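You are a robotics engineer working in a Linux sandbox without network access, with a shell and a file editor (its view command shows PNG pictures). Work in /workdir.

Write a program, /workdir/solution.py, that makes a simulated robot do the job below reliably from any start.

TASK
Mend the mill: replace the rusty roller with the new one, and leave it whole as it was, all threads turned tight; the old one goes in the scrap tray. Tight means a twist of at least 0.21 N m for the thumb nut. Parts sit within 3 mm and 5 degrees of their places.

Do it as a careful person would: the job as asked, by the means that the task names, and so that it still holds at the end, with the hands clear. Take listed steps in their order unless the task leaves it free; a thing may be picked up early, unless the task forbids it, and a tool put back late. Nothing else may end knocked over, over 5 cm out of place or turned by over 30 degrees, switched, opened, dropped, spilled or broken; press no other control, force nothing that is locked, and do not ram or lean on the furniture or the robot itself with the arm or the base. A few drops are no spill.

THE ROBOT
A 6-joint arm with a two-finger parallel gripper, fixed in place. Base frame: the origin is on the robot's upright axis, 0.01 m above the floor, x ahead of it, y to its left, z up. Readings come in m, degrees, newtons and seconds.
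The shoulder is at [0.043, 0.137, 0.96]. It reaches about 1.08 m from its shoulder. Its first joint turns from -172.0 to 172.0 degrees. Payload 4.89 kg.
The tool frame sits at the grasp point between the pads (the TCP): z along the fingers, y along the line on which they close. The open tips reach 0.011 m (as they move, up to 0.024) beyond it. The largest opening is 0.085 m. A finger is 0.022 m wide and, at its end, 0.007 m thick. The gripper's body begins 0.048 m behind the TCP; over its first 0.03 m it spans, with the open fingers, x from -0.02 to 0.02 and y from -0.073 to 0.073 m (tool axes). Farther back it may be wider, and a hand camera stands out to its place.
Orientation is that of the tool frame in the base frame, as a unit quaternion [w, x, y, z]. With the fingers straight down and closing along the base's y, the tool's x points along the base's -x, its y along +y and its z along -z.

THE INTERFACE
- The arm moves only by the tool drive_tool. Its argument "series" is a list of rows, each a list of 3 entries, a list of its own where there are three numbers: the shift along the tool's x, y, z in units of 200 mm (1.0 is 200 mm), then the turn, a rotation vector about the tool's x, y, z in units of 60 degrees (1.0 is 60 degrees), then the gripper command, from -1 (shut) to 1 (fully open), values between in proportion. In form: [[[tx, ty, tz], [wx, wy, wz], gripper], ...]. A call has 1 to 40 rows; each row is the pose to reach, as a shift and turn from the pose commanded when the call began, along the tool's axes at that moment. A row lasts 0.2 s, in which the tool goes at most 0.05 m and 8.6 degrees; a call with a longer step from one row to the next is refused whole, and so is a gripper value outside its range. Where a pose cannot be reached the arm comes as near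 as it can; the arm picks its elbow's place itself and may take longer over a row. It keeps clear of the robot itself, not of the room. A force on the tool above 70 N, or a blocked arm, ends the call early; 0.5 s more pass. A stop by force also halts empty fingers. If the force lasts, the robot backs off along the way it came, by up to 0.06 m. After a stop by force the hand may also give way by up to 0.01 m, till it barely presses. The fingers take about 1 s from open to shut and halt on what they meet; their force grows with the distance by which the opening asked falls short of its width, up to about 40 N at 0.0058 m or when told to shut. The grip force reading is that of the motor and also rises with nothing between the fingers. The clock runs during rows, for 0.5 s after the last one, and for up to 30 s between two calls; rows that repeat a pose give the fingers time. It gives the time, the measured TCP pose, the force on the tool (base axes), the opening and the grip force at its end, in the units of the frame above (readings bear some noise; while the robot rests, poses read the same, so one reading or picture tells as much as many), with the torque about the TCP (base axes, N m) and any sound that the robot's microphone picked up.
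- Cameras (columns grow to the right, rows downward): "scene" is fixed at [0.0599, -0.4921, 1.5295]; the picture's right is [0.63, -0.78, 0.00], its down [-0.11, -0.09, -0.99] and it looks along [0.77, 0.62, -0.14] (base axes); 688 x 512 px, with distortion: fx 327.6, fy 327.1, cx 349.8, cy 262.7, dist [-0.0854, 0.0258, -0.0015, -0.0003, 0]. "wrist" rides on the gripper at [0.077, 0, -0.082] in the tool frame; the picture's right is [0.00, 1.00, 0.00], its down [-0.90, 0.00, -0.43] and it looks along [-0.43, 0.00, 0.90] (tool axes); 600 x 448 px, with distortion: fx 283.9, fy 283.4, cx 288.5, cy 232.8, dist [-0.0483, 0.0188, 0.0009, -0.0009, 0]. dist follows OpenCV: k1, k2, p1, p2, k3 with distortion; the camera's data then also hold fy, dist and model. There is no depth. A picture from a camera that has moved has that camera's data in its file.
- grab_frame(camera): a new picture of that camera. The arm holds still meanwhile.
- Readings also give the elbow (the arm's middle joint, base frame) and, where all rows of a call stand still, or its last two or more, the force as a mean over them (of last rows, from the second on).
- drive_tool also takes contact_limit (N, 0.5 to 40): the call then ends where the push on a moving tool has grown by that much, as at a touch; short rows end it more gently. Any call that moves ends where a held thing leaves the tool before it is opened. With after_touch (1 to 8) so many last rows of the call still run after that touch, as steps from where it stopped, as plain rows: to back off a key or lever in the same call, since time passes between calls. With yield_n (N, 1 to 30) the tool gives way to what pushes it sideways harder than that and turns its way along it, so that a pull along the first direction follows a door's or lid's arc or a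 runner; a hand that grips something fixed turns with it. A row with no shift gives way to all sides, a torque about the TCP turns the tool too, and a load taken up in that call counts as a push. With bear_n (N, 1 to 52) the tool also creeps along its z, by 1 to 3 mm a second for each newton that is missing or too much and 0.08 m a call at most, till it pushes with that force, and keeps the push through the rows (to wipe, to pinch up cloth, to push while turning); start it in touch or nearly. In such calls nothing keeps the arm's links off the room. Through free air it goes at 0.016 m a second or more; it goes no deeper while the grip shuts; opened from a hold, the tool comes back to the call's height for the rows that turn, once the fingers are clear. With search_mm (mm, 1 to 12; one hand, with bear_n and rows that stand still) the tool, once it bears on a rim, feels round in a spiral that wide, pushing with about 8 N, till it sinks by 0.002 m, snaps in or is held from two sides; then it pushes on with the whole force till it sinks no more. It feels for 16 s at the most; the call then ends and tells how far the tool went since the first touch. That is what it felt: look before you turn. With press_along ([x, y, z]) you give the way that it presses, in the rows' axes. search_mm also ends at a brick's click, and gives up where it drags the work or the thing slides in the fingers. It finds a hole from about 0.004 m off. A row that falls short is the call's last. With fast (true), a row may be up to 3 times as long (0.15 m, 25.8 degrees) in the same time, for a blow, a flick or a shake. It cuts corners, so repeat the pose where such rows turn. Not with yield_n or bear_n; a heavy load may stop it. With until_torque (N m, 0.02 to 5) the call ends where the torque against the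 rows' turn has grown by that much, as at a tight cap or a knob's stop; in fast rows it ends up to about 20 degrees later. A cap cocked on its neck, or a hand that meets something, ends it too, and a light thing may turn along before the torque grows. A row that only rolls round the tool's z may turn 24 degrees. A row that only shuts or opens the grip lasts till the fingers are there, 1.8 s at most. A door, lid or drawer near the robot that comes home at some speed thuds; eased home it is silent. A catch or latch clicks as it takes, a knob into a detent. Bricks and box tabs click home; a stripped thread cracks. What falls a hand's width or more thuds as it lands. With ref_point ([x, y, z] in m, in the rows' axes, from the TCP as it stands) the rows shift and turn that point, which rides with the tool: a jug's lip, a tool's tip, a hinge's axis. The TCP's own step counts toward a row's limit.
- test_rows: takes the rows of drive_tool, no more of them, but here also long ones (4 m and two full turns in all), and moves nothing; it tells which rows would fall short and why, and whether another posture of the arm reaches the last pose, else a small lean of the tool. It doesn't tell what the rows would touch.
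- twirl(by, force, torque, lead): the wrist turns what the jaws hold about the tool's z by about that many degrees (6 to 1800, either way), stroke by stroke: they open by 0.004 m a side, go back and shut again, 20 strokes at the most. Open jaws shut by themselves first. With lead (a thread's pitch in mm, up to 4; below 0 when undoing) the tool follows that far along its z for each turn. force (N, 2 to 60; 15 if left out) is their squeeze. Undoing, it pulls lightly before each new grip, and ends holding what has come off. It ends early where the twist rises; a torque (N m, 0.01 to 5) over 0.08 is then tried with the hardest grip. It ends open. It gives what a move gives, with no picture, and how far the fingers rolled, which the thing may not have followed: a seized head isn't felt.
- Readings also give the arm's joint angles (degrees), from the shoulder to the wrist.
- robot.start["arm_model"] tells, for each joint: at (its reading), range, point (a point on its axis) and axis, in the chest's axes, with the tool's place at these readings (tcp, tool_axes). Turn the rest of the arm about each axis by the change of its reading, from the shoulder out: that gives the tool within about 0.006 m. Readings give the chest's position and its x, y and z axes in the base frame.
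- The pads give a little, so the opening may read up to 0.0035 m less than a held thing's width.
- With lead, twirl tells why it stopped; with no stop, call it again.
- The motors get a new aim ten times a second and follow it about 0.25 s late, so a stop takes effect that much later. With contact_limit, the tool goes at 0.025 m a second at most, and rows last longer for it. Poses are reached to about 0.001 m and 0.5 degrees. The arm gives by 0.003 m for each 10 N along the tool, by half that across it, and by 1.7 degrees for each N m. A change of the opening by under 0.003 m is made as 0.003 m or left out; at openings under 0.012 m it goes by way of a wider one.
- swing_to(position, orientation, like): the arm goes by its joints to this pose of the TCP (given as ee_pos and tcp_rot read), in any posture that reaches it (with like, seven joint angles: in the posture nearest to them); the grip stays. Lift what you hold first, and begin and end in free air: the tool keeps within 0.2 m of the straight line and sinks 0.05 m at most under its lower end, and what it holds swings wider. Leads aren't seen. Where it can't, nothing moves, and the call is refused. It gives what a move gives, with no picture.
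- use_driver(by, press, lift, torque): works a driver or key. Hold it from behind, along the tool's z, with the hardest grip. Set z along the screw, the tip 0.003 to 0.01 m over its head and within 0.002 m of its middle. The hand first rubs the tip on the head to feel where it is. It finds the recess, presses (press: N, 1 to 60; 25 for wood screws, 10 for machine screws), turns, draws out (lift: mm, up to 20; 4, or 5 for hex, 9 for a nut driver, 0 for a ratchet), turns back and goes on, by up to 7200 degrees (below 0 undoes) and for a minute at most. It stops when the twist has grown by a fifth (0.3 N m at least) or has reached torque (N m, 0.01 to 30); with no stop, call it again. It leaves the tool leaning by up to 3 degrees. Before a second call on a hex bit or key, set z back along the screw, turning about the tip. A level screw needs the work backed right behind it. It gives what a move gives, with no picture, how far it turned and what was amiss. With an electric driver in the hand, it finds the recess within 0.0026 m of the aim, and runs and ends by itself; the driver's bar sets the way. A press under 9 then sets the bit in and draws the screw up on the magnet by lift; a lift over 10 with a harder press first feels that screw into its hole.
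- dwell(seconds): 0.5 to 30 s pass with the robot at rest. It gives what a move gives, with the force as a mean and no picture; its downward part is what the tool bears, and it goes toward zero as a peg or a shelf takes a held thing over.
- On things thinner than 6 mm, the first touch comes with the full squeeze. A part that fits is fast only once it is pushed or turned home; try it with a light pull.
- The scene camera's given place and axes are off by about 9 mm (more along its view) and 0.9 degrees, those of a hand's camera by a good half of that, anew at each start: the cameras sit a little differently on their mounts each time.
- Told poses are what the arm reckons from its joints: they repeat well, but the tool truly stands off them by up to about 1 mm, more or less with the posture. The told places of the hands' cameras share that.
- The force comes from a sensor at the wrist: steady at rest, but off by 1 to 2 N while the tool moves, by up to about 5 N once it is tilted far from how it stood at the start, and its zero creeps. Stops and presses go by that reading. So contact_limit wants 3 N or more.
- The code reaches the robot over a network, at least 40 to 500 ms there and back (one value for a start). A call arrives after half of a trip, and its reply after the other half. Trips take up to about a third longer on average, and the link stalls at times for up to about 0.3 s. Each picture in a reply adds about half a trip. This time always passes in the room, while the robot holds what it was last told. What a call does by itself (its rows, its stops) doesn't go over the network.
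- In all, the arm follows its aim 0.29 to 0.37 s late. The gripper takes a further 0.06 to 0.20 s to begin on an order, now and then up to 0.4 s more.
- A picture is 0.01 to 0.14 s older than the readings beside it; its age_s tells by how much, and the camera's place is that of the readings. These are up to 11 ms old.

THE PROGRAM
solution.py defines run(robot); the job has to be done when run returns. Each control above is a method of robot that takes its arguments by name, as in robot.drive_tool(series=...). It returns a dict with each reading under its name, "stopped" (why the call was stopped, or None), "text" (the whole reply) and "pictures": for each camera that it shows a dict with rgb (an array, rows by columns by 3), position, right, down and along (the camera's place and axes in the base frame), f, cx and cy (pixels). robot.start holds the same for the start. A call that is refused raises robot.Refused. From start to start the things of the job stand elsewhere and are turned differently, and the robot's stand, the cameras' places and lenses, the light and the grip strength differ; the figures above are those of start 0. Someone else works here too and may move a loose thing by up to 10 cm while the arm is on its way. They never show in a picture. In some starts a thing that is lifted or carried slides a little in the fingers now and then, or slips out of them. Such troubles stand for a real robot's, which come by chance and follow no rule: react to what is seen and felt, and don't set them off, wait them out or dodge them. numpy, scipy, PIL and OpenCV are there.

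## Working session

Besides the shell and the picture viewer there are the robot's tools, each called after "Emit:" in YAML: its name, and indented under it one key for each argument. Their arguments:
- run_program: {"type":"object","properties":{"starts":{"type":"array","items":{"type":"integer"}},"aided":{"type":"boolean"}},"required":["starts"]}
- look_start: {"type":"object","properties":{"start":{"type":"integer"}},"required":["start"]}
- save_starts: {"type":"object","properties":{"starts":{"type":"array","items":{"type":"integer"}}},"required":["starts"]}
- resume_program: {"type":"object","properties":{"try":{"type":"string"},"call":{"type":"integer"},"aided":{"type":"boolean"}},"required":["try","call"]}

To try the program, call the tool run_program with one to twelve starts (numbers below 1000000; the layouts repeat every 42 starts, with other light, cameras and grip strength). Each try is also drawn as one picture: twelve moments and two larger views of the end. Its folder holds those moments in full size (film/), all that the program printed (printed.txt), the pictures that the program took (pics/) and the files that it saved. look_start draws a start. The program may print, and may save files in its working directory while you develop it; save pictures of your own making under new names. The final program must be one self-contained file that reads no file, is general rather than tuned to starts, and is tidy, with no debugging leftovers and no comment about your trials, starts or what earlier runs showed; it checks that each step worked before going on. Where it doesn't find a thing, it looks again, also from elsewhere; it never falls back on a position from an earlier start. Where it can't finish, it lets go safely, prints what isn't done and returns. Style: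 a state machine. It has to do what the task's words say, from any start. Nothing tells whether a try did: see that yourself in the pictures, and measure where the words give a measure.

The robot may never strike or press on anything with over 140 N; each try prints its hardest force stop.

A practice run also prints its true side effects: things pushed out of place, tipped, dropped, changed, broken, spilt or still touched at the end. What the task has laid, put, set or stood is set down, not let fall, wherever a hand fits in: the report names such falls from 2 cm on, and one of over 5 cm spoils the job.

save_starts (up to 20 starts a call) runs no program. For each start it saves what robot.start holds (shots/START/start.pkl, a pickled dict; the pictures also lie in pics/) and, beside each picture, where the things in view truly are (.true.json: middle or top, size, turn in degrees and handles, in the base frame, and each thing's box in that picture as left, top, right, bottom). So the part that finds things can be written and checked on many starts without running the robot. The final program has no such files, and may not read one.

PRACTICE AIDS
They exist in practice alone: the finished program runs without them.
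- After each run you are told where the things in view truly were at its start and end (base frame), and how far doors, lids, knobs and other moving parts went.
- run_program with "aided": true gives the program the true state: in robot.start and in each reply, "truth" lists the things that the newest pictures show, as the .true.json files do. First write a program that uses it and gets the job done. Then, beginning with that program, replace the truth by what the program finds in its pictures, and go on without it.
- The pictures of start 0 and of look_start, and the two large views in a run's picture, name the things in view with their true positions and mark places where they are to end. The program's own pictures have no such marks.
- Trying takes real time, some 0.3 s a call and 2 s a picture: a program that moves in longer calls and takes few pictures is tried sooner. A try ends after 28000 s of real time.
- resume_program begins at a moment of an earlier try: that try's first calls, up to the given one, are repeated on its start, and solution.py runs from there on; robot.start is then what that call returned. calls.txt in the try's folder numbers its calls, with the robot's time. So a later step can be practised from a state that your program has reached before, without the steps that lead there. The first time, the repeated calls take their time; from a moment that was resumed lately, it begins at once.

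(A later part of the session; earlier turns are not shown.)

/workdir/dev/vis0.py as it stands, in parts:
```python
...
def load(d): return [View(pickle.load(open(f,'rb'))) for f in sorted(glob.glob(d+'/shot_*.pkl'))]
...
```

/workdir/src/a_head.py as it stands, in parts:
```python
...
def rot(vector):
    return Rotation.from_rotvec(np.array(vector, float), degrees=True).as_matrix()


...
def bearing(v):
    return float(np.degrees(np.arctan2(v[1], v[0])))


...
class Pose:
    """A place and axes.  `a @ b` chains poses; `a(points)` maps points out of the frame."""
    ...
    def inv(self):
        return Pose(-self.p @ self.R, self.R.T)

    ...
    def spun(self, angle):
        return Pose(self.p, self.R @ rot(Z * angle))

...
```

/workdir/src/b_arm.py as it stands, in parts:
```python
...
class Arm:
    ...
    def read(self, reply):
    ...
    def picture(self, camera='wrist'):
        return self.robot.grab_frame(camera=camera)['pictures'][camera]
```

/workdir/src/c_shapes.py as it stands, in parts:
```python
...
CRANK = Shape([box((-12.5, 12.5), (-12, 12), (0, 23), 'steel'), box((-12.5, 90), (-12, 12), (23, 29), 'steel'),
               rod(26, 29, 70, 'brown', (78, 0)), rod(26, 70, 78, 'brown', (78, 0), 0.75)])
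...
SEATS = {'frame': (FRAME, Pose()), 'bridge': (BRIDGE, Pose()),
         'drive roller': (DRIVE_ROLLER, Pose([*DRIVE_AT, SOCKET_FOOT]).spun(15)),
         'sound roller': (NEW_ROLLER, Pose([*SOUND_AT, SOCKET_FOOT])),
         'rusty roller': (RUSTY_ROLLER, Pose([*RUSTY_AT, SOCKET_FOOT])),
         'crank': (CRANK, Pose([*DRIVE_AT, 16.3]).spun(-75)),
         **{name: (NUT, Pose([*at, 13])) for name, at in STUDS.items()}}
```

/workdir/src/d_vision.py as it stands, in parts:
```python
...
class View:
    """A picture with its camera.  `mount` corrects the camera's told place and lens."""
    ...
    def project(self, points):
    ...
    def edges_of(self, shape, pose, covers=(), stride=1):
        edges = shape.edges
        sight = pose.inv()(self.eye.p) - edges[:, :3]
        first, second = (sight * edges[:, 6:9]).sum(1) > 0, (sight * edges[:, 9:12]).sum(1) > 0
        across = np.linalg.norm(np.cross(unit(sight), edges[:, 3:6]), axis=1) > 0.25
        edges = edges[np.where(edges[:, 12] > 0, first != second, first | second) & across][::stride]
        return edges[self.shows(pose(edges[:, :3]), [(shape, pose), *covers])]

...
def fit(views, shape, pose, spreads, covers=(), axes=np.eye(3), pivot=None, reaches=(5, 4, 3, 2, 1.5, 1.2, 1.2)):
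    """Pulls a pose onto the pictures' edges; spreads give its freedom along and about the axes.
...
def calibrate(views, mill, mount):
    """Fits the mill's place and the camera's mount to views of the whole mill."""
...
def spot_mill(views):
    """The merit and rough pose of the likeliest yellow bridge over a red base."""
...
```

```bash
cd /workdir && cat src/c_shapes.py src/d_vision.py && cat dev/sv.py
```

```text
# ---------------------------------------------------------------- models of the things

class Piece:
    """A convex prism, with samples along its edges and over its faces."""

    def __init__(self, outline, low, high, colour, smooth=False, place=Pose(), taper=1.0):
        outline = np.array(outline, float)
        count = len(outline)
        foot = place(np.c_[outline, np.full(count, low)])
        head = place(np.c_[outline * taper, np.full(count, high)])
        sides = unit(np.cross(np.roll(foot, -1, 0) - foot, head - foot))
        self.colour = colour
        self.corners = np.vstack([foot, head])
        self.normals = np.vstack([sides, -place.axis, place.axis])
        self.offsets = (self.normals * np.vstack([foot, foot[0], head[0]])).sum(1)
        edges, skin = [], []
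        for i in range(count):
            j = (i + 1) % count
            for a, b, other, soft in ((foot[i], foot[j], -place.axis, 0), (head[i], head[j], place.axis, 0),
                                      (foot[i], head[i], sides[i - 1], smooth)):
                edges += [np.r_[p, unit(b - a), sides[i], other, soft] for p in self.spread(a, b, 2.5)]
            for a, b in zip(self.spread(foot[i], foot[j], 7.0), self.spread(head[i], head[j], 7.0 * taper)):
                skin += [np.r_[p, sides[i]] for p in self.spread(a, b, 7.0)]
        low_corner, high_corner = outline.min(0), outline.max(0)
        for z, normal in ((low, -place.axis), (high, place.axis)):
            grid = place([(x, y, z) for x in self.spread(low_corner[0], high_corner[0], 5.0)
                          for y in self.spread(low_corner[1], high_corner[1], 5.0)])
            skin += [np.r_[p, normal] for p in grid if (self.normals @ p - self.offsets).max() < 0.01]
        self.edges, self.skin = np.array(edges), np.array(skin)

    @staticmethod
    def spread(a, b, spacing):
        count = max(1, int(round(norm(b - a) / spacing)))
        return [a + (b - a) * (k + 0.5) / count for k in range(count)]


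def box(xs, ys, zs, colour, place=Pose()):
    return Piece([(xs[0], ys[0]), (xs[1], ys[0]), (xs[1], ys[1]), (xs[0], ys[1])], *zs, colour, place=place)


def rod(diameter, low, high, colour, at=(0, 0), taper=1.0):
    count = 24 if diameter > 20 else 16
    angles = np.arange(count) * 2 * np.pi / count
    outline = np.c_[np.cos(angles), np.sin(angles)] * diameter / (1 + np.cos(np.pi / count))
    return Piece(outline, low, high, colour, True, Pose([*at, 0]), taper)


def hole(diameter, z, at=(0, 0)):
    """Edge samples round the mouth of a bore in a top face."""
    spokes = [rot(Z * a)[:, 0] for a in np.arange(0, 360, 15)]
    return np.array([np.r_[vec(*at, z) + s * diameter / 2, np.cross(Z, s), Z, Z, 0] for s in spokes])


class Shape:
    """A rigid thing made of convex pieces."""

    def __init__(self, pieces, holes=()):
        self.pieces = pieces
        self.normals = np.vstack([p.normals for p in pieces]).astype(np.float32)
        self.offsets = np.concatenate([p.offsets for p in pieces]).astype(np.float32)
        self.firsts = np.cumsum([0] + [len(p.offsets) for p in pieces[:-1]])
        self.corners = np.vstack([p.corners for p in pieces])
        self.low, self.high = self.corners.min(0), self.corners.max(0)
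        self.middle = (self.low + self.high) / 2
        self.radius = np.linalg.norm(self.corners - self.middle, axis=1).max()
        edges = np.vstack([p.edges for p in pieces] + list(holes))
        self.edges = edges[self.distance(edges[:, :3]) > -0.2]
        skin = np.vstack([p.skin for p in pieces])
        outside = self.distance(skin[:, :3] + 0.3 * skin[:, 3:]) > 0
        self.skin = skin[outside]
        self.colours = np.concatenate([[p.colour] * len(p.skin) for p in pieces])[outside]
        cloud = np.vstack([self.corners, self.edges[:, :3], self.skin[:, :3]])
        self.cloud = cloud[np.unique(np.round(cloud / 6), axis=0, return_index=True)[1]]

    def distance(self, points, cap=40.0):
        """A lower bound of each point's distance from the shape; negative inside."""
        result = np.full(len(points), cap)
        near = (np.maximum(self.low - points, points - self.high).max(1) < cap)
        if near.any():
            heights = points[near].astype(np.float32) @ self.normals.T - self.offsets
            result[near] = np.minimum(np.maximum.reduceat(heights, self.firsts, 1).min(1), cap)
        return result

    def hides(self, eye, points):
        """Which points the shape covers as seen from the eye."""
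        hidden = np.zeros(len(points), bool)
        near = np.linalg.norm(np.cross(unit(points - eye), self.middle - eye), axis=1) < self.radius
        if near.any():
            heights = points[near].astype(np.float32) @ self.normals.T - (self.offsets - np.float32(0.25))
            rates = (eye - points[near]).astype(np.float32) @ self.normals.T
            cuts = -heights / np.where(rates == 0, np.float32(1e-6), rates)
            enter = np.maximum.reduceat(np.where(rates < 0, cuts, 0), self.firsts, 1)
            leave = np.minimum.reduceat(np.where(rates >= 0, cuts, 1), self.firsts, 1)
            hidden[near] = (np.maximum(enter, 0) < np.minimum(leave, 1)).any(1)
        return hidden


BENCH_RANGE = (775.0, 975.0)        # base heights between which the bridge is searched for
TABLE = -135.3                      # heights and places in the mill frame
SOCKET_FOOT = -120.3
DRIVE_AT, SOUND_AT, RUSTY_AT = (0.0, 17.0), (-34.0, -17.0), (34.0, -17.0)
STUDS = {'left nut': (-88.0, 0.0), 'right nut': (88.0, 0.0)}
PITCH = 1.25
TOOTH = 30.0


def roller_shape(colour, square=False):
    """A roller along z, from the end of its lower pin."""
    flank = [(18.5, -2.2), (27.0, -0.6), (27.0, 0.6), (18.5, 2.2)]
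    teeth = [Piece(flank, 88, 101.5, colour, place=Pose().spun(a)) for a in np.arange(0, 360, TOOTH)]
    end = [box((-4.1, 4.1), (-4.1, 4.1), (136, 157.5), colour)] if square else []
    return Shape([rod(12, 0, 13, colour), rod(40.5, 13, 87, colour), rod(39, 87, 103, colour),
                  rod(24, 103, 111, colour), rod(12, 111, 136, colour)] + teeth + end)


def frame_walls(x, y, thick, zs, colour):
    return [box((-x, x), (-y, thick - y), zs, colour), box((-x, x), (y - thick, y), zs, colour),
            box((-x, thick - x), (-y, y), zs, colour), box((x - thick, x), (-y, y), zs, colour)]


def tip_reach(opening):
    """How far the finger tips stand beyond the TCP."""
    return float(np.sqrt(57.2 ** 2 - (opening / 2 - 5) ** 2) - 33.1)


HANDS = {}


def hand_shape(opening):
    """The gripper in the tool frame."""
    opening = round(opening)
    if opening not in HANDS:
        half, tip = opening / 2, tip_reach(opening)
        pieces = [box((-20, 20), (-45, 45), (-78, -48), 'dark'), rod(80, -150, -78, 'dark')]
        link = [(12, -50), (45, -70), (half + 31, tip - 78), (half + 22, tip - 40), (half + 3, tip - 40)]
        finger = [(half, tip - 40), (half + 12, tip - 40), (half + 7.5, tip), (half, tip)]
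        for side in (0, 180):
            place = Pose(R=rot(Z * side) @ np.array([Y, Z, X]).T)
            pieces += [Piece(finger, -11, 11, 'dark', place=place),
                       Piece(cv2.convexHull(np.float32(link))[:, 0], -17, 17, 'dark', place=place)]
        HANDS[opening] = Shape(pieces)
    return HANDS[opening]


AXLES = (DRIVE_AT, SOUND_AT, RUSTY_AT)
NEW_ROLLER, RUSTY_ROLLER, DRIVE_ROLLER = roller_shape('steel'), roller_shape('brown'), roller_shape('steel', True)
FRAME = Shape([box((-110, 110), (-60, 60), (TABLE, -107.5), 'red'), box((-130, 130), (-12, 12), (TABLE, -129), 'red'),
               box((-13, 13), (-84, -60), (-110, -107.5), 'steel')] + frame_walls(110, 60, 4, (-108, -101), 'red')
              + [rod(22, -108, -6, 'red', at) for at in STUDS.values()]
              + [rod(8, -6, 21, 'steel', at) for at in STUDS.values()], [hole(14.7, -107.5, at) for at in AXLES])
BRIDGE = Shape([box((-105, 105), (-29, 29), (-6, 6), 'yellow')] + [rod(25.2, 6, 16, 'brown', at) for at in AXLES],
               [hole(10.5, 6, at) for at in STUDS.values()] + [hole(14.5, 16, at) for at in AXLES])
NUT = Shape([rod(29.4, -4.5, 7, 'dark'), rod(18, -7, -4.5, 'dark')])
CRANK = Shape([box((-12.5, 12.5), (-12, 12), (0, 23), 'steel'), box((-12.5, 90), (-12, 12), (23, 29), 'steel'),
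               rod(26, 29, 70, 'brown', (78, 0)), rod(26, 70, 78, 'brown', (78, 0), 0.75)])
STAND = Shape([box((-32, 32), (-32, 32), (0, 20), 'brown')], [hole(15.5, 20)])
TRAY = Shape([box((-54, 54), (-99, 99), (0, 4), 'dark')] + frame_walls(54, 99, 4, (0, 30), 'dark'))
CAMERA_BODY = Shape([box((55, 99), (-22, 22), (-115, -72), 'dark')])
CAMERA_AT, CAMERA_ALONG = vec(77, 0, -82), unit([-0.43, 0, 0.9])

SEATS = {'frame': (FRAME, Pose()), 'bridge': (BRIDGE, Pose()),
         'drive roller': (DRIVE_ROLLER, Pose([*DRIVE_AT, SOCKET_FOOT]).spun(15)),
         'sound roller': (NEW_ROLLER, Pose([*SOUND_AT, SOCKET_FOOT])),
         'rusty roller': (RUSTY_ROLLER, Pose([*RUSTY_AT, SOCKET_FOOT])),
         'crank': (CRANK, Pose([*DRIVE_AT, 16.3]).spun(-75)),
         **{name: (NUT, Pose([*at, 13])) for name, at in STUDS.items()}}


# ---------------------------------------------------------------- seeing

def sample(image, pixels, border=cv2.BORDER_CONSTANT, how=cv2.INTER_LINEAR):
    """Values of an image at pixel places of any array shape."""
    flat = np.clip(pixels.reshape(-1, 2), -9, 9999).astype(np.float32)
    count = len(flat)
    flat = np.pad(flat, ((0, 512 - count % 512), (0, 0))).reshape(-1, 512, 2)
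    values = cv2.remap(image, flat, None, how, borderMode=border)
    return values.reshape(-1, *image.shape[2:])[:count].reshape(*pixels.shape[:-1], *image.shape[2:])


class View:
    """A picture with its camera.  `mount` corrects the camera's told place and lens."""

    def __init__(self, picture, tool, opening, mount=np.zeros(7)):
        left, _, right = np.linalg.svd(np.array([picture['right'], picture['down'], picture['along']]).T)
        self.told = Pose(np.array(picture['position']) * 1000, left @ right)
        self.picture, self.tool, self.hand = picture, tool, hand_shape(opening)
        self.image = cv2.GaussianBlur(picture['rgb'].astype(np.float32), (0, 0), 0.7)
        self.size = vec(*self.image.shape[1::-1])
        self.masks, self.ridges = {}, {}
        self.remount(mount)
        self.sort_colours(np.ones(3))

    def remount(self, mount):
        self.eye = self.told @ Pose(mount[:3], rot(mount[3:6]))
        self.focal = vec(self.picture['f'], self.picture.get('fy', self.picture['f'])) * (1 + mount[6] / 100)

    def sort_colours(self, gains):
        hue, sat, value = cv2.split(cv2.cvtColor(self.image * np.float32(gains / 255), cv2.COLOR_RGB2HSV))
        hue = wrap(hue - 120) + 120
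        bright = np.percentile(value[:int(self.size[1] * 0.65)], 60)
        masks = dict(yellow=(hue > 35) & (hue < 62) & (sat > 0.45) & (value > 0.2),
                     red=(hue > -20) & (hue < 11) & (sat > 0.45) & (value > 0.1),
                     brown=(hue > 8) & (hue < 38) & (sat > 0.25) & (value > 0.1),
                     table=(abs(hue - 208) < 22) & (sat > 0.19) & (value > 0.3 * bright),
                     dark=(value < 0.62 * bright) & (sat < 0.3),
                     steel=(sat < 0.2) & (value > 0.4 * bright))
        self.masks = {name: mask.astype(np.float32) for name, mask in masks.items()}

    def project(self, points):
        local = (points - self.eye.p) @ self.eye.R
        depth = np.maximum(local[..., 2], 1.0)
        x, y = np.clip(local[..., 0] / depth, -3, 3), np.clip(local[..., 1] / depth, -3, 3)
        k1, k2, p1, p2, k3 = self.picture.get('dist', np.zeros(5))
        r = x * x + y * y
        gain = 1 + r * (k1 + r * (k2 + r * k3))
        flat = np.stack([x * gain + 2 * p1 * x * y + p2 * (r + 2 * x * x),
                         y * gain + p1 * (r + 2 * y * y) + 2 * p2 * x * y], -1)
        return np.where(r[..., None] < 3, flat * self.focal + (self.picture['cx'], self.picture['cy']), -99.0)

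    def shows(self, points, covers=()):
        """Which points lie in the picture and behind neither the hand nor the covering things."""
        pixels = self.project(points)
        seen = ((pixels > 4) & (pixels < self.size - 5)).all(1)
        for shape, pose in [(self.hand, self.tool), *covers]:
            back = pose.inv()
            seen[seen] = ~shape.hides(back(self.eye.p), back(points[seen]))
        return seen

    def edges_of(self, shape, pose, covers=(), stride=1):
        edges = shape.edges
        sight = pose.inv()(self.eye.p) - edges[:, :3]
        first, second = (sight * edges[:, 6:9]).sum(1) > 0, (sight * edges[:, 9:12]).sum(1) > 0
        across = np.linalg.norm(np.cross(unit(sight), edges[:, 3:6]), axis=1) > 0.25
        edges = edges[np.where(edges[:, 12] > 0, first != second, first | second) & across][::stride]
        return edges[self.shows(pose(edges[:, :3]), [(shape, pose), *covers])]

    def skin_of(self, shape, pose, covers=(), stride=1):
        sight = unit(pose.inv()(self.eye.p) - shape.skin[:, :3])
        index = np.flatnonzero((sight * shape.skin[:, 3:]).sum(1) > 0.45)[::stride]
        index = index[self.shows(pose(shape.skin[index, :3]), [(shape, pose), *covers])]
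        return shape.skin[index, :3], shape.colours[index]

    def outline(self, edges, pose):
        """Pixels of edge samples and the directions across them."""
        pixels = self.project(pose(edges[:, :3]))
        along = unit(self.project(pose(edges[:, :3] + 0.5 * edges[:, 3:6])) - pixels)
        return pixels, np.c_[along[:, 1], -along[:, 0]]

    def snap(self, pixels, across, reach):
        """The offset to the likeliest image edge across each sample, and its strength."""
        steps = np.arange(-np.ceil(1.6 * reach) - 1.5, np.ceil(1.6 * reach) + 1.6, 0.5)
        profile = sample(self.image, pixels[:, None] + steps[:, None] * across[:, None],
                         cv2.BORDER_REPLICATE, cv2.INTER_CUBIC)
        slope = np.linalg.norm(profile[:, 2:] - profile[:, :-2], axis=2)
        before, at, after = slope[:, :-2], slope[:, 1:-1], slope[:, 2:]
        merit = np.sqrt(at) * ((at >= before) & (at > after)) * np.exp(-0.5 * (steps[2:-2] / reach) ** 2)
        best = np.arange(len(pixels)), merit.argmax(1)
        bend = np.minimum(before[best] - 2 * at[best] + after[best], -1e-6)
        offset = steps[2:-2][best[1]] + 0.25 * np.clip((before[best] - after[best]) / bend, -1, 1)
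        return offset, np.where(merit[best] > 0, at[best], 0.0)

    def ridge_maps(self, blur):
        """For eight directions, how much more edge there is near each pixel than across them."""
        if blur not in self.ridges:
            dx, dy = (cv2.Sobel(self.image, -1, *order) / 8 for order in ((1, 0), (0, 1)))
            xx, yy, xy = (dx * dx).sum(2), (dy * dy).sum(2), (dx * dy).sum(2)
            strength, way = (xx + yy) / (xx + yy + 8.0 ** 2), np.arctan2(2 * xy, xx - yy)
            maps = [strength * (((1 + np.cos(way - k * np.pi / 4)) / 2) ** 4 - 0.2) for k in range(8)]
            self.ridges[blur] = np.array([cv2.GaussianBlur(m.astype(np.float32), (0, 0), blur) for m in maps])
        return self.ridges[blur]

    def likeness(self, shape, pose, shifts, covers=(), blur=1.5):
        """How well edges and colours agree with the shape at each shift of the pose, and what share shows."""
        edges = self.edges_of(shape, pose, stride=max(1, len(shape.edges) // 700))
        skin, colours = self.skin_of(shape, pose, stride=max(1, len(shape.skin) // 250))
        if len(edges) < 8 or len(skin) < 4:
            return np.zeros(len(shifts)), 0.0
        seen, bare = self.shows(pose(edges[:, :3]), covers), self.shows(pose(skin), covers)
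        if seen.sum() < 8 or bare.sum() < 4:
            return np.zeros(len(shifts)), 0.0
        edges, skin, colours = edges[seen], skin[bare], colours[bare]
        across = self.outline(edges, pose)[1]
        way = np.round(np.arctan2(across[:, 1], across[:, 0]) * 8 / np.pi).astype(int) % 8
        pixels = np.clip(np.round(self.project(pose(edges[:, :3]) + shifts[:, None])), 0, self.size - 1).astype(int)
        lines = self.ridge_maps(blur)[way, pixels[..., 1], pixels[..., 0]].mean(1)
        pixels = self.project(pose(skin) + shifts[:, None])
        paint = sum(sample(self.masks[c], pixels[:, colours == c]).sum(1) for c in set(colours)) / len(skin)
        table = sample(self.masks['table'], pixels).mean(1)
        return np.maximum(lines, 0) * (1.2 + paint - table), float(seen.mean())


def likeness(views, shape, pose, covers=(), shifts=np.zeros((1, 3)), blur=1.5):
    """The agreement of several views with a shape; a thing that few views show counts for less."""
    scores = [view.likeness(shape, pose, shifts, covers, blur) for view in views]
    return sum(score * share for score, share in scores) / (sum(share for _, share in scores) + 0.1 * len(views))


def matches(view, shape, pose, covers, reach):
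    """Model points, the image edges found for them, the directions across these, and weights."""
    edges = view.edges_of(shape, pose, covers)
    if len(edges) == 0:
        return np.zeros((0, 3)), np.zeros((0, 2)), np.zeros((0, 2)), np.zeros(0)
    pixels, across = view.outline(edges, pose)
    offset, strength = view.snap(pixels, across, reach)
    return edges[:, :3], pixels + offset[:, None] * across, across, np.clip((strength - 3) / 12, 0, 1)


def misfit(view, pose, match):
    points, found, across, _ = match
    return ((view.project(pose(points)) - found) * across).sum(1)


def robust_step(errors_of, values, weights, spreads, scale):
    """Reweighted Gauss-Newton steps on pixel errors, with a prior of the given spreads round zero."""
    errors = errors_of(values)
    slopes = np.array([(errors_of(values + 0.02 * e) - errors) / 0.02 for e in np.eye(len(values))]).T
    prior, step = 1 / np.square(spreads), np.zeros(len(values))
    for _ in range(6):
        trust = weights / (1 + ((errors + slopes @ step) / scale) ** 2) ** 2 / max(scale, 0.7) ** 2
        step = -np.linalg.solve(slopes.T * trust @ slopes + np.diag(prior), slopes.T @ (trust * errors) + prior * values)
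    return values + step


def fit(views, shape, pose, spreads, covers=(), axes=np.eye(3), pivot=None, reaches=(5, 4, 3, 2, 1.5, 1.2, 1.2)):
    """Pulls a pose onto the pictures' edges; spreads give its freedom along and about the axes.

    Returns the pose and the share of its visible edges that lie on image edges.
    """
    pivot = pose(shape.middle) if pivot is None else pivot

    def moved(v):
        turn = rot(axes @ v[3:])
        return Pose(pivot + axes @ v[:3] + turn @ (pose.p - pivot), turn @ pose.R)

    def errors_of(v):
        return np.concatenate([misfit(view, moved(v), match) for view, match in zip(views, found)])

    values = np.zeros(6)
    for reach in reaches:
        found = [matches(view, shape, moved(values), covers, reach) for view in views]
        weights = np.concatenate([match[3] for match in found])
        if len(weights) < 10:
            return pose, 0.0
        values = robust_step(errors_of, values, weights, np.maximum(spreads, 1e-3), reach * 0.7)
    return moved(values), float(np.mean(weights * (abs(errors_of(values)) < 1.2)))


def calibrate(views, mill, mount):
    """Fits the mill's place and the camera's mount to views of the whole mill."""
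    def state(v):
        for view in views:
            view.remount(v[4:])
        return mill.shifted(v[:3]).spun(v[3])

    def errors_of(v):
        pose = state(v)
        return np.concatenate([misfit(view, pose @ seat, match) for view, seat, match in found])

    values = np.r_[np.zeros(4), mount]
    for reach in (9, 7, 5, 3, 2, 1.5, 1.2, 1.2):
        pose, found = state(values), []
        for name in ('bridge', 'frame', *STUDS):
            shape, seat = SEATS[name]
            covers = [(s, pose @ p) for other, (s, p) in SEATS.items() if other != name]
            found += [(view, seat, matches(view, shape, pose @ seat, covers, reach)) for view in views]
        weights = np.concatenate([match[3] for _, _, match in found])
        values = robust_step(errors_of, values, weights, [30, 30, 30, 10, 5, 5, 5, 0.6, 0.6, 0.6, 0.3], reach * 0.7)
    agreement = float(np.mean(weights * (abs(errors_of(values)) < 1.2)))
    return state(values), values[4:], agreement


def ground_grid(frame, xs, ys, z, cell):
    x, y = np.meshgrid(np.arange(*xs, cell), np.arange(*ys, cell))
    return frame(np.stack([x, y, np.full(x.shape, float(z))], -1))


def spot_mill(views):
    """The merit and rough pose of the likeliest yellow bridge over a red base."""
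    lead = views[0]
    yellow = cv2.morphologyEx(lead.masks['yellow'].astype(np.uint8), cv2.MORPH_OPEN, np.ones((3, 3)))
    count, _, stats, centres = cv2.connectedComponentsWithStats(yellow)
    plate = np.array([(x, y, 6.0) for x in np.linspace(-100, 100, 21) for y in (-24, -8, 8, 24)])
    plate = plate[np.hypot(abs(plate[:, 0]) - 88, plate[:, 1]) > 18]
    rim = np.array([(x, y, 0.0) for x in np.linspace(-110, 110, 12) for y in (-42, 42)]
                   + [(x, y, 0.0) for x in (-117, 117) for y in np.linspace(-28, 28, 8)])
    nuts = np.array([(x + dx, dy, 18.0) for x in (-88, 88) for dx in (-7, 7) for dy in (-7, 7)])
    base = np.array([(x, y, -105.0) for x in np.linspace(-100, 100, 9) for y in (-52, -30, 0, 30, 52)])
    blurred = [{name: cv2.GaussianBlur(view.masks[name], (0, 0), 2) for name in ('yellow', 'red', 'dark')}
               for view in views]

    def merit(places, yaw):
        def share(colour, points):
            spots = points @ rot(Z * yaw).T + places[:, None]
            return np.mean([sample(soft[colour], view.project(spots)).mean(1) for view, soft in zip(views, blurred)], 0)
        score = (share('yellow', plate) - share('yellow', rim) + 0.3 * share('dark', nuts)
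                 + 0.5 * np.minimum(share('red', base), 0.6))
        return score * ((places[:, 2] > BENCH_RANGE[0]) & (places[:, 2] < BENCH_RANGE[1]))

    best = (0.0, Pose())
    offsets = ground_grid(Pose(), (-72, 73), (-72, 73), 0, 12).reshape(-1, 3)
    for blob in sorted(range(1, count), key=lambda k: -stats[k, 4])[:4]:
        ray = lead.eye.R @ np.r_[(centres[blob] - (lead.picture['cx'], lead.picture['cy'])) / lead.focal, 1]
        if stats[blob, 4] < 60 or ray[2] > -0.2:
            continue
        places = np.vstack([lead.eye.p + ray / ray[2] * (z - lead.eye.p[2]) + offsets
                            for z in np.arange(BENCH_RANGE[0] + 12, BENCH_RANGE[1], 25)])
        scores = np.array([merit(places, yaw) for yaw in range(0, 180, 10)])
        turn, place = np.unravel_index(scores.argmax(), scores.shape)
        first = np.r_[places[place], turn * 10]
        found = minimize(lambda v: -merit(v[None, :3], v[3])[0], first, method='Nelder-Mead',
                         options=dict(initial_simplex=first + np.vstack([np.zeros(4), 8 * np.eye(4)]), xatol=0.5))
        if -found.fun > best[0]:
            best = (-found.fun, Pose(found.x[:3]).spun(found.x[3]))
    return best

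import pickle
def run(robot):
    a = Arm(robot); log = []
    def see():
        p = a.picture(); log.append((p, a.pose.p, a.pose.R, a.width)); pickle.dump(log, open('views.pkl','wb'))
        return View(p, a.pose, a.width)
    def pulled(pose):
        for k in range(40):
            if a.kin.reaches(pose, 15): break
            pose = pose.shifted(unit((a.kin.origin - pose.p) * (1, 1, 0)) * 10)
        return pose
    home = a.pose.p.copy(); home[2] = max(home[2], 1130); out = bearing(home)
    mill = None
    for turn in (0, -50, 50, -100, 100):
        a.go(Pose(home, down(out + turn, 20)))
        merit, guess = spot_mill([see()])
        if merit < 0.85: continue
        az = bearing(guess.p); vs = []
        for d in (-9, 9):
            p = rot(Z * (az + d)) @ vec(np.clip(norm(guess.p[:2]) - 130, 500, 720), 0, 1110)
            a.go(Pose(p, down(az - 2 * d, 8))); vs.append(see())
        m2, mill = spot_mill(vs)
        print(turn, round(merit, 2), round(m2, 2), mill.p.round(), round(mill.yaw), end=' ')
        if m2 > 0.95: break
    mill = max((mill, mill.spun(180)), key=lambda q: q.R[:, 1] @ q.p)
    for x, y, z, h, p in ((0, 10, 150, 90, 0), (70, -40, 150, 165, 15), (-200, -30, 160, 90, 0), (-70, -40, 150, 15, 15), (150, 0, 160, 90, 0), (330, 20, 160, 125, 0), (60, -120, 150, 80, 25)):
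        a.go(pulled(mill @ Pose([x, y, z], down(h, p)))); vs.append(see())
    mill, mount, ok = calibrate(vs, mill, np.zeros(7))
    print(mill.p.round(1), round(mill.yaw, 1), mount.round(1), round(ok, 2))
```

```bash
cd /workdir && ls runs | head -50; ls runs/007_start1 runs/013_start1 runs/014_start1 | head -80; cat dev/pre.py | head -120; cat dev/mont.py; ls start0/pics
```

```text
002_start1
005_start1
006_start1
007_start1
008_start1
009_start1
010_start1
011_start1
012_start1
013_start1
014_start1
015_start1
016_start1
017_start10
017_start18
017_start21
017_start22
017_start24
017_start26
017_start27
017_start35
017_start4
017_start40
017_start41
017_start8
runs/007_start1:
calls.txt
film
film.png
pics
printed.txt
shot_000.pkl
shot_001.pkl
shot_002.pkl
shot_003.pkl
shot_004.pkl
shot_005.pkl
shot_006.pkl
shot_007.pkl
shot_008.pkl
shot_009.pkl
shot_010.pkl
shot_011.pkl
shot_012.pkl
solution.py

runs/013_start1:
calls.txt
film
film.png
pics
printed.txt
shot_000.pkl
shot_001.pkl
shot_002.pkl
shot_003.pkl
shot_004.pkl
shot_005.pkl
shot_006.pkl
shot_007.pkl
shot_008.pkl
shot_009.pkl
shot_010.pkl
shot_011.pkl
shot_012.pkl
shot_013.pkl
solution.py

runs/014_start1:
calls.txt
film
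film.png
pics
printed.txt
shot_000.pkl
shot_001.pkl
shot_002.pkl
shot_003.pkl
shot_004.pkl
shot_005.pkl
solution.py

import pickle
np.set_printoptions(suppress=True, linewidth=200, precision=2)
def setup(robot):
    global a, MILL, N
    a = Arm(robot); N = [0]
    MILL = Pose([80.7,723.0,877.5], rot(Z*2.62))
def W(x, y, z, h=None, p=0):
    q = MILL @ Pose([x,y,z], down(h or 0, p))
    return q if h is not None else Pose(q.p, a.aim.R)
def P(t, r=None):
    q = MILL.inv() @ a.pose
    print(t, r, q.p.round(1), 'F', a.force.round(1), a.torque, round(a.width,1), [l[:120] for l in a.text.split('\n') if l.split(':')[0] not in ('clock','mean force','ee_pos','tcp_rot','contact_force','torque','gripper_width','gripper_force','joint angles','elbow','chest position','chest axes',"joints allow a turn about the tool's z of")])
def shot():
    rep = a.robot.grab_frame(camera='wrist'); pic = dict(rep['pictures']['wrist']); pic['tool'] = (a.pose.p/1000, a.pose.R); pic['truth'] = rep.get('truth'); pic['width'] = a.width
    pickle.dump(pic, open('shot_%03d.pkl' % N[0], 'wb')); N[0] += 1
    return pic
def TR(*names):
    print('   ', [(t['name'], MILL.inv()(np.array(t['centre'])*1000).round(1).tolist(), t['yaw']-3, t['tilt']) for t in shot()['truth'] if any(n in t['name'] for n in names) and 'centre' in t])
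import sys,cv2,numpy as np
# mont.py out cols scale file[:x0,y0,x1,y1] ...
out,cols,sc=sys.argv[1],int(sys.argv[2]),float(sys.argv[3])
ims=[]
for f in sys.argv[4:]:
    p=f.split(':'); im=cv2.imread(p[0])
    if len(p)>1:
        x0,y0,x1,y1=map(int,p[1].split(',')); im=im[y0:y1,x0:x1]
    im=cv2.resize(im,None,fx=sc,fy=sc,interpolation=cv2.INTER_CUBIC if sc>1 else cv2.INTER_AREA)
    q=p[0].split('/')
    cv2.putText(im,(q[-3].split('_')[-1]+' ' if len(q)>2 else '')+q[-1][:-4],(3,12),0,0.42,(0,255,0),1)
    ims.append(im)
h=max(i.shape[0] for i in ims);w=max(i.shape[1] for i in ims)
rows=-(-len(ims)//cols);M=np.zeros((rows*h,cols*w,3),np.uint8)
for k,i in enumerate(ims): M[k//cols*h:k//cols*h+i.shape[0],k%cols*w:k%cols*w+i.shape[1]]=i
cv2.imwrite(out,M)
000_scene.json
000_scene.png
000_wrist.json
000_wrist.png
```

View /workdir/start0/pics/000_wrist.png

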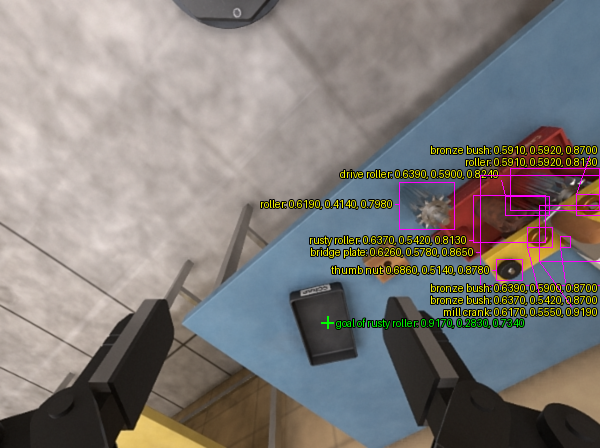

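```bash
cd /workdir && cat > dev/lib.py <<'EOF'
import pickle, glob, json, sys, time
exec(''.join(open(f).read() for f in sorted(glob.glob('/workdir/src/[a-z]_*.py'))))
np.set_printoptions(suppress=True, linewidth=200, precision=2)
def load_views(path):
    return [View(p, Pose(tp, tR), w) for p, tp, tR, w in pickle.load(open(path, 'rb'))]
MILL1 = Pose([80.7,723.0,877.5], rot(Z*2.62)); MOUNT1 = np.array([0.2,-4.2,-6.9,0.23,0.03,0.59,0])
def load_shot(path, width=85):
    p = pickle.load(open(path, 'rb'))
    v = View(p, Pose(np.array(p['tool'][0])*1000, p['tool'][1]), p.get('width', width), MOUNT1); v.truth = p.get('truth'); return v
def overlay(v, things, scale=2, hand=False, crop=None):
    im = cv2.resize(v.picture['rgb'][:, :, ::-1].copy(), None, fx=scale, fy=scale, interpolation=cv2.INTER_CUBIC)
    for k, (s, p) in enumerate(things):
        e = v.edges_of(s, p, [t for j, t in enumerate(things) if j != k])
        for x, y in (v.project(p(e[:, :3])) + 0.5) * scale - 0.5: cv2.circle(im, (int(round(x*8)), int(round(y*8))), 6, (0, 255, 0), -1, cv2.LINE_AA, 3)
    if hand:
        for x, y in (v.project(v.tool(v.hand.edges[:, :3])) + 0.5) * scale - 0.5: cv2.circle(im, (int(round(x*8)), int(round(y*8))), 6, (255, 0, 255), -1, cv2.LINE_AA, 3)
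    if crop is not None:
        c = v.project(np.array(crop[0])[None])[0] * scale; r = int(crop[1] * scale)
        im = cv2.getRectSubPix(im, (2*r, 2*r), (float(c[0]), float(c[1])))
    return im
def sheet(ims, cols, out='/tmp/o.png'):
    h = max(i.shape[0] for i in ims); w = max(i.shape[1] for i in ims); rows = -(-len(ims) // cols)
    M = np.zeros((rows*h, cols*w, 3), np.uint8)
    for k, i in enumerate(ims): M[k//cols*h:k//cols*h+i.shape[0], k%cols*w:k%cols*w+i.shape[1]] = i if i.ndim == 3 else i[..., None]
    cv2.imwrite(out, M)
def truth_of(start):
    out = []
    for f in glob.glob('/workdir/shots/%d/pics/*.true.json' % start):
        j = json.load(open(f)); out += j if isinstance(j, list) else j.get('things', j)
    return out
EOF
cat > /tmp/t.py <<'EOF'
exec(open('/workdir/dev/lib.py').read())
for t in truth_of(10)[:30]: print(t)
for r in ('007','008','012','013','014','015','016'):
    for f in sorted(glob.glob('runs/%s_start1/shot_*.pkl' % r)):
        v = load_shot(f); q = MILL1.inv() @ v.tool
        print(r, f[-7:-4], q.p.round(), round(bearing(-q.R[:,0])), round(180-q.tilt), v.picture.get('width'), end=' | ')
    print()
EOF
python /tmp/t.py | cut -c1-900
```

```text
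{'name': 'drive roller', 'centre': [0.537, 0.556, 0.831], 'size': [0.054, 0.054, 0.157], 'yaw': -26.0, 'tilt': 0, 'foot_top_z': [0.752, 0.909]}
{'name': 'roller', 'centre': [0.489, 0.553, 0.82], 'size': [0.054, 0.054, 0.136], 'yaw': -41.0, 'tilt': 0, 'foot_top_z': [0.752, 0.888], 'box': [299, 255, 324, 303]}
{'name': 'roller', 'centre': [0.806, 0.313, 0.778], 'size': [0.054, 0.054, 0.136], 'yaw': 75.0, 'tilt': 64, 'foot_top_z': [0.715, 0.842], 'box': [193, 348, 230, 397]}
{'name': 'bridge plate', 'centre': [0.526, 0.543, 0.872], 'size': [0.21, 0.058, 0.012], 'yaw': -41.0, 'tilt': 0, 'foot_top_z': [0.866, 0.878], 'box': [259, 264, 364, 354]}
{'name': 'bronze bush', 'centre': [0.537, 0.556, 0.877], 'size': [0.025, 0.025, 0.022], 'yaw': -41.0, 'tilt': 0, 'foot_top_z': [0.866, 0.888], 'box': [308, 314, 324, 322]}
{'name': 'bronze bush', 'centre': [0.489, 0.553, 0.877], 'size': [0.025, 0.025, 0.022], 'yaw': -41.0, 'tilt': 0, 'foot_top_z': [0.866, 0.888], 'box': [307, 292, 324, 308]}
{'name': 'bronze bush', 'centre': [0.54, 0.508, 0.877], 'size': [0.025, 0.025, 0.022], 'yaw': -41.0, 'tilt': 0, 'foot_top_z': [0.866, 0.888]}
{'name': 'mill crank', 'centre': [0.519, 0.519, 0.926], 'size': [0.103, 0.026, 0.078], 'yaw': -116.0, 'tilt': 3, 'foot_top_z': [0.884, 0.967], 'box': [264, 309, 327, 346]}
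{'name': 'thumb nut', 'centre': [0.459, 0.601, 0.885], 'size': [0.029, 0.029, 0.014], 'yaw': -41.0, 'tilt': 0, 'foot_top_z': [0.878, 0.892], 'box': [337, 278, 356, 296]}
{'name': 'thumb nut', 'centre': [0.592, 0.485, 0.885], 'size': [0.029, 0.029, 0.014], 'yaw': -41.0, 'tilt': 0, 'foot_top_z': [0.878, 0.892], 'box': [268, 339, 285, 354]}
{'name': 'rusty roller', 'centre': [0.54, 0.508, 0.82], 'size': [0.054, 0.054, 0.136], 'yaw': -41.0, 'tilt': 0, 'foot_top_z': [0.752, 0.888], 'box': [275, 277, 299, 313]}
{'name': 'drive roller', 'centre': [0.537, 0.556, 0.831], 'size': [0.054, 0.054, 0.157], 'yaw': -26.0, 'tilt': 0, 'foot_top_z': [0.752, 0.909], 'box': [195, 386, 200, 401]}
{'name': 'roller', 'centre': [0.489, 0.553, 0.82], 'size': [0.054, 0.054, 0.136], 'yaw': -41.0, 'tilt': 0, 'foot_top_z': [0.752, 0.888], 'box': [226, 385, 260, 433]}
{'name': 'roller', 'centre': [0.806, 0.313, 0.778], 'size': [0.054, 0.054, 0.136], 'yaw': 75.0, 'tilt': 64, 'foot_top_z': [0.715, 0.842], 'box': [202, 242, 230, 293]}
{'name': 'bridge plate', 'centre': [0.526, 0.543, 0.872], 'size': [0.21, 0.058, 0.012], 'yaw': -41.0, 'tilt': 0, 'foot_top_z': [0.866, 0.878], 'box': [199, 320, 248, 456]}
{'name': 'bronze bush', 'centre': [0.537, 0.556, 0.877], 'size': [0.025, 0.025, 0.022], 'yaw': -41.0, 'tilt': 0, 'foot_top_z': [0.866, 0.888], 'box': [201, 372, 216, 389]}
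{'name': 'bronze bush', 'centre': [0.489, 0.553, 0.877], 'size': [0.025, 0.025, 0.022], 'yaw': -41.0, 'tilt': 0, 'foot_top_z': [0.866, 0.888], 'box': [221, 384, 241, 403]}
{'name': 'bronze bush', 'centre': [0.54, 0.508, 0.877], 'size': [0.025, 0.025, 0.022], 'yaw': -41.0, 'tilt': 0, 'foot_top_z': [0.866, 0.888], 'box': [219, 346, 231, 353]}
{'name': 'mill crank', 'centre': [0.519, 0.519, 0.926], 'size': [0.103, 0.026, 0.078], 'yaw': -116.0, 'tilt': 3, 'foot_top_z': [0.884, 0.967], 'box': [189, 320, 262, 389]}
{'name': 'thumb nut', 'centre': [0.459, 0.601, 0.885], 'size': [0.029, 0.029, 0.014], 'yaw': -41.0, 'tilt': 0, 'foot_top_z': [0.878, 0.892], 'box': [208, 419, 233, 445]}
{'name': 'thumb nut', 'centre': [0.592, 0.485, 0.885], 'size': [0.029, 0.029, 0.014], 'yaw': -41.0, 'tilt': 0, 'foot_top_z': [0.878, 0.892], 'box': [204, 320, 224, 338]}
{'name': 'rusty roller', 'centre': [0.54, 0.508, 0.82], 'size': [0.054, 0.054, 0.136], 'yaw': -41.0, 'tilt': 0, 'foot_top_z': [0.752, 0.888], 'box': [237, 356, 254, 392]}
007 000 [-0. 17. 70.] 104 0 None | 007 001 [-0. 16. 44.] 104 0 None | 007 002 [-0. 16. 44.] 104 0 None | 007 003 [-0. 16. 75.] 104 0 None | 007 004 [-190.  -39. -107.] 104 0 None | 007 005 [-190.  -39. -107.] 104 0 None | 007 006 [-190.  -40.  130.] 104 0 None | 007 007 [  0.  18. 100.] 90 0 None | 007 008 [-88.   1.  31.] 90 0 None | 007 009 [-88.   1.  31.] 90 0 None | 007 010 [-88.  -0.  32.] 90 0 None | 007 011 [-88.   0.  33.] 90 1 None | 007 012 [-88.   0.  34.] 90 1 None | 
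008 000 [-88.   0.  37.] -131 0 None | 008 001 [-89.   0.  44.] -131 0 None | 008 002 [-88.   0.  70.] -131 0 None | 008 003 [-170.   50. -110.] -131 0 None | 008 004 [-88.  -0.  60.] -131 0 None | 008 005 [88.  0. 34.] -141 1 None | 008 006 [88. -0. 36.] -141 0 None | 008 007 [88.  0. 40.] -142 0 None | 008 008 [88. -0. 69.] -142 0 None | 008 009 [ 170.   90. -111.] -142 0 None | 
012 000 [-17.   1.  70.] 0 0 75.6 | 012 001 [-16.   1.  16.] 0 0 75.6 | 012 002 [-16.   0.  16.] 0 0 57.9 | 012 003 [-17.   1.  80.] 0 0 57.9 | 
013 000 [ -67. -140.  100.] 0 0 75.6 | 013 001 [ 1. 60. 90.] 90 0 75.6 | 013 002 [-19.   0.  90.] -180 0 75.6 | 013 003 [   0. -100.   50.] 90 50 75.6 | 013 004 [ 34. -17.  50.] 135 0 29.7 | 013 005 [ 34. -17.  18.] 135 0 11.700000000000001 | 013 006 [ 34. -17.  50.] 135 0 11.700000000000001 | 013 007 [ 34. -17. 149.] 135 0 11.700000000000001 | 013 008 [ 99. 100.  90.] 135 0 30.0 | 013 009 [34. 30. 70.] 90 0 85.2 | 013 010 [ 33. -81.  50.] 90 40 85.2 | 013 011 [245.  10. -40.] 90 0 85.2 | 013 012 [244. -60. -40.] 90 30 85.2 | 013 013 [344.  49.  50.] 90 0 85.2 | 
014 000 [ 98. -93.  60.] 135 0 12.0 | 014 001 [ 34. -17.  45.] 139 0 12.0 | 014 002 [ 35. -17.  30.] 139 0 12.0 | 014 003 [ 33. -18.  91.] 139 0 30.3 | 014 004 [-16.   0.  65.] 0 0 57.9 | 014 005 [-17.  -0. 100.] 0 1 75.30000000000001 | 
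015 000 [ 34. -17.  90.] 130 0 30.3 | 015 001 [-17.  -0. 100.] 0 0 75.6 | 015 002 [-169.   51.   80.] 90 0 0.0 | 015 003 [-88.   0.  52.] 90 0 0.0 | 015 004 [-88.   0.  46.] 90 0 0.0 | 015 005 [-88.   0.  46.] 90 0 0.0 | 
016 000 [-88.  -0.  52.] 90 0 29.7 | 016 001 [-88.  -0.  38.] 90 0 29.7 | 016 002 [-88.  -0.  35.] -70 1 44.4 | 016 003 [-88.   0.  31.] -69 1 44.4 | 016 004 [-88.   0.  30.] 65 1 44.1 | 
```

```bash
cd /workdir && cat > /tmp/t.py <<'EOF'
exec(open('/workdir/dev/lib.py').read())
vs = load_views('runs/017_start27/views.pkl')[-9:]
m, mill = spot_mill(vs[:2]); mill = max((mill, mill.spun(180)), key=lambda q: q.R[:, 1] @ q.p)
t=time.time(); mill, mount, ok = calibrate(vs, mill, np.zeros(7)); print(time.time()-t, mount, ok)
things = [(s, mill @ p) for s, p in SEATS.values()]
sheet([overlay(vs[k], things, 1.5, hand=(k==2)) for k in (2, 3, 5, 8)], 2)
EOF
python /tmp/t.py
```

```text
1.3440628051757812 [ 3.38 -3.65 -4.64 -0.66 -0.39 -0.04  0.05] 0.7837679849520964
```

View /tmp/o.png

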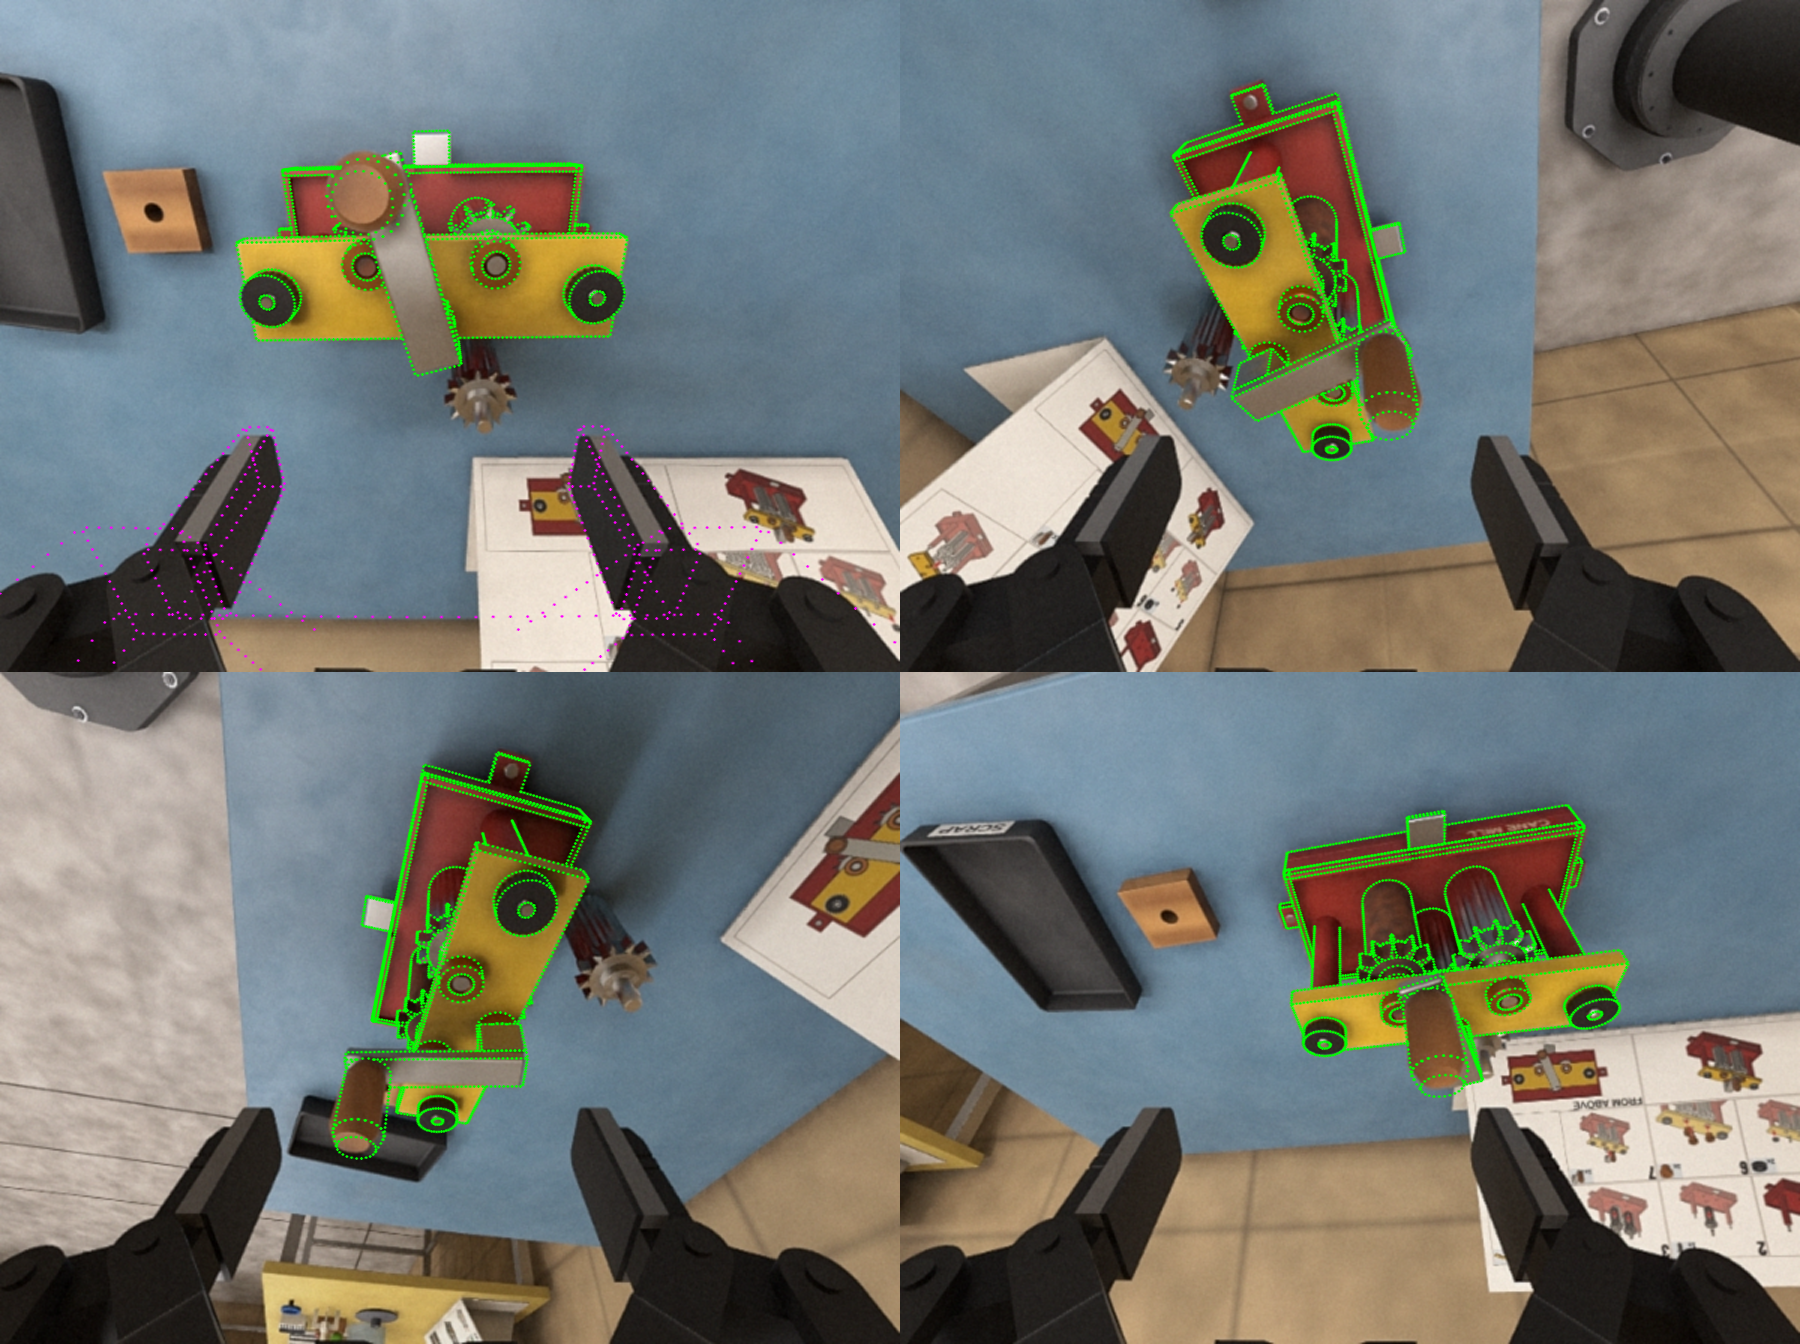

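```bash
cd /workdir && cat > /tmp/t.py <<'EOF'
exec(open('/workdir/dev/lib.py').read())
vs = load_views('runs/017_start27/views.pkl')[-9:]
m, mill = spot_mill(vs[:2]); mill = max((mill, mill.spun(180)), key=lambda q: q.R[:, 1] @ q.p)
mill, mount, ok = calibrate(vs, mill, np.zeros(7))
cov = [(s, mill @ p) for n,(s, p) in SEATS.items() if n!='crank']
t=time.time(); c, ok = fit(vs, CRANK, mill @ SEATS['crank'][1], [3,3,3,4,4,4], cov); q = mill.inv() @ c; print(time.time()-t, q.p, q.yaw, q.tilt, q.axis, ok)
ims = [overlay(vs[k], [(CRANK, c)], 3, crop=(c([45,0,40]), 85)) for k in (2,3,5)]
for r, k, w in (('007', 2, 24), ('008', 2, 29), ('012', 3, 58), ('014', 0, 12), ('013', 7, 12), ('014', 1, 12)):
    v = load_shot('runs/%s_start1/shot_%03d.pkl' % (r, k), w)
    ims.append(overlay(v, [], 0.85, hand=True))
sheet(ims, 3)
EOF
python /tmp/t.py
```

```text
0.21153759956359863 [-0.4  17.07 16.57] -75.3974968311237 2.6138298105907 [ 0.03 -0.04  1.  ] 0.7577579617500305
```

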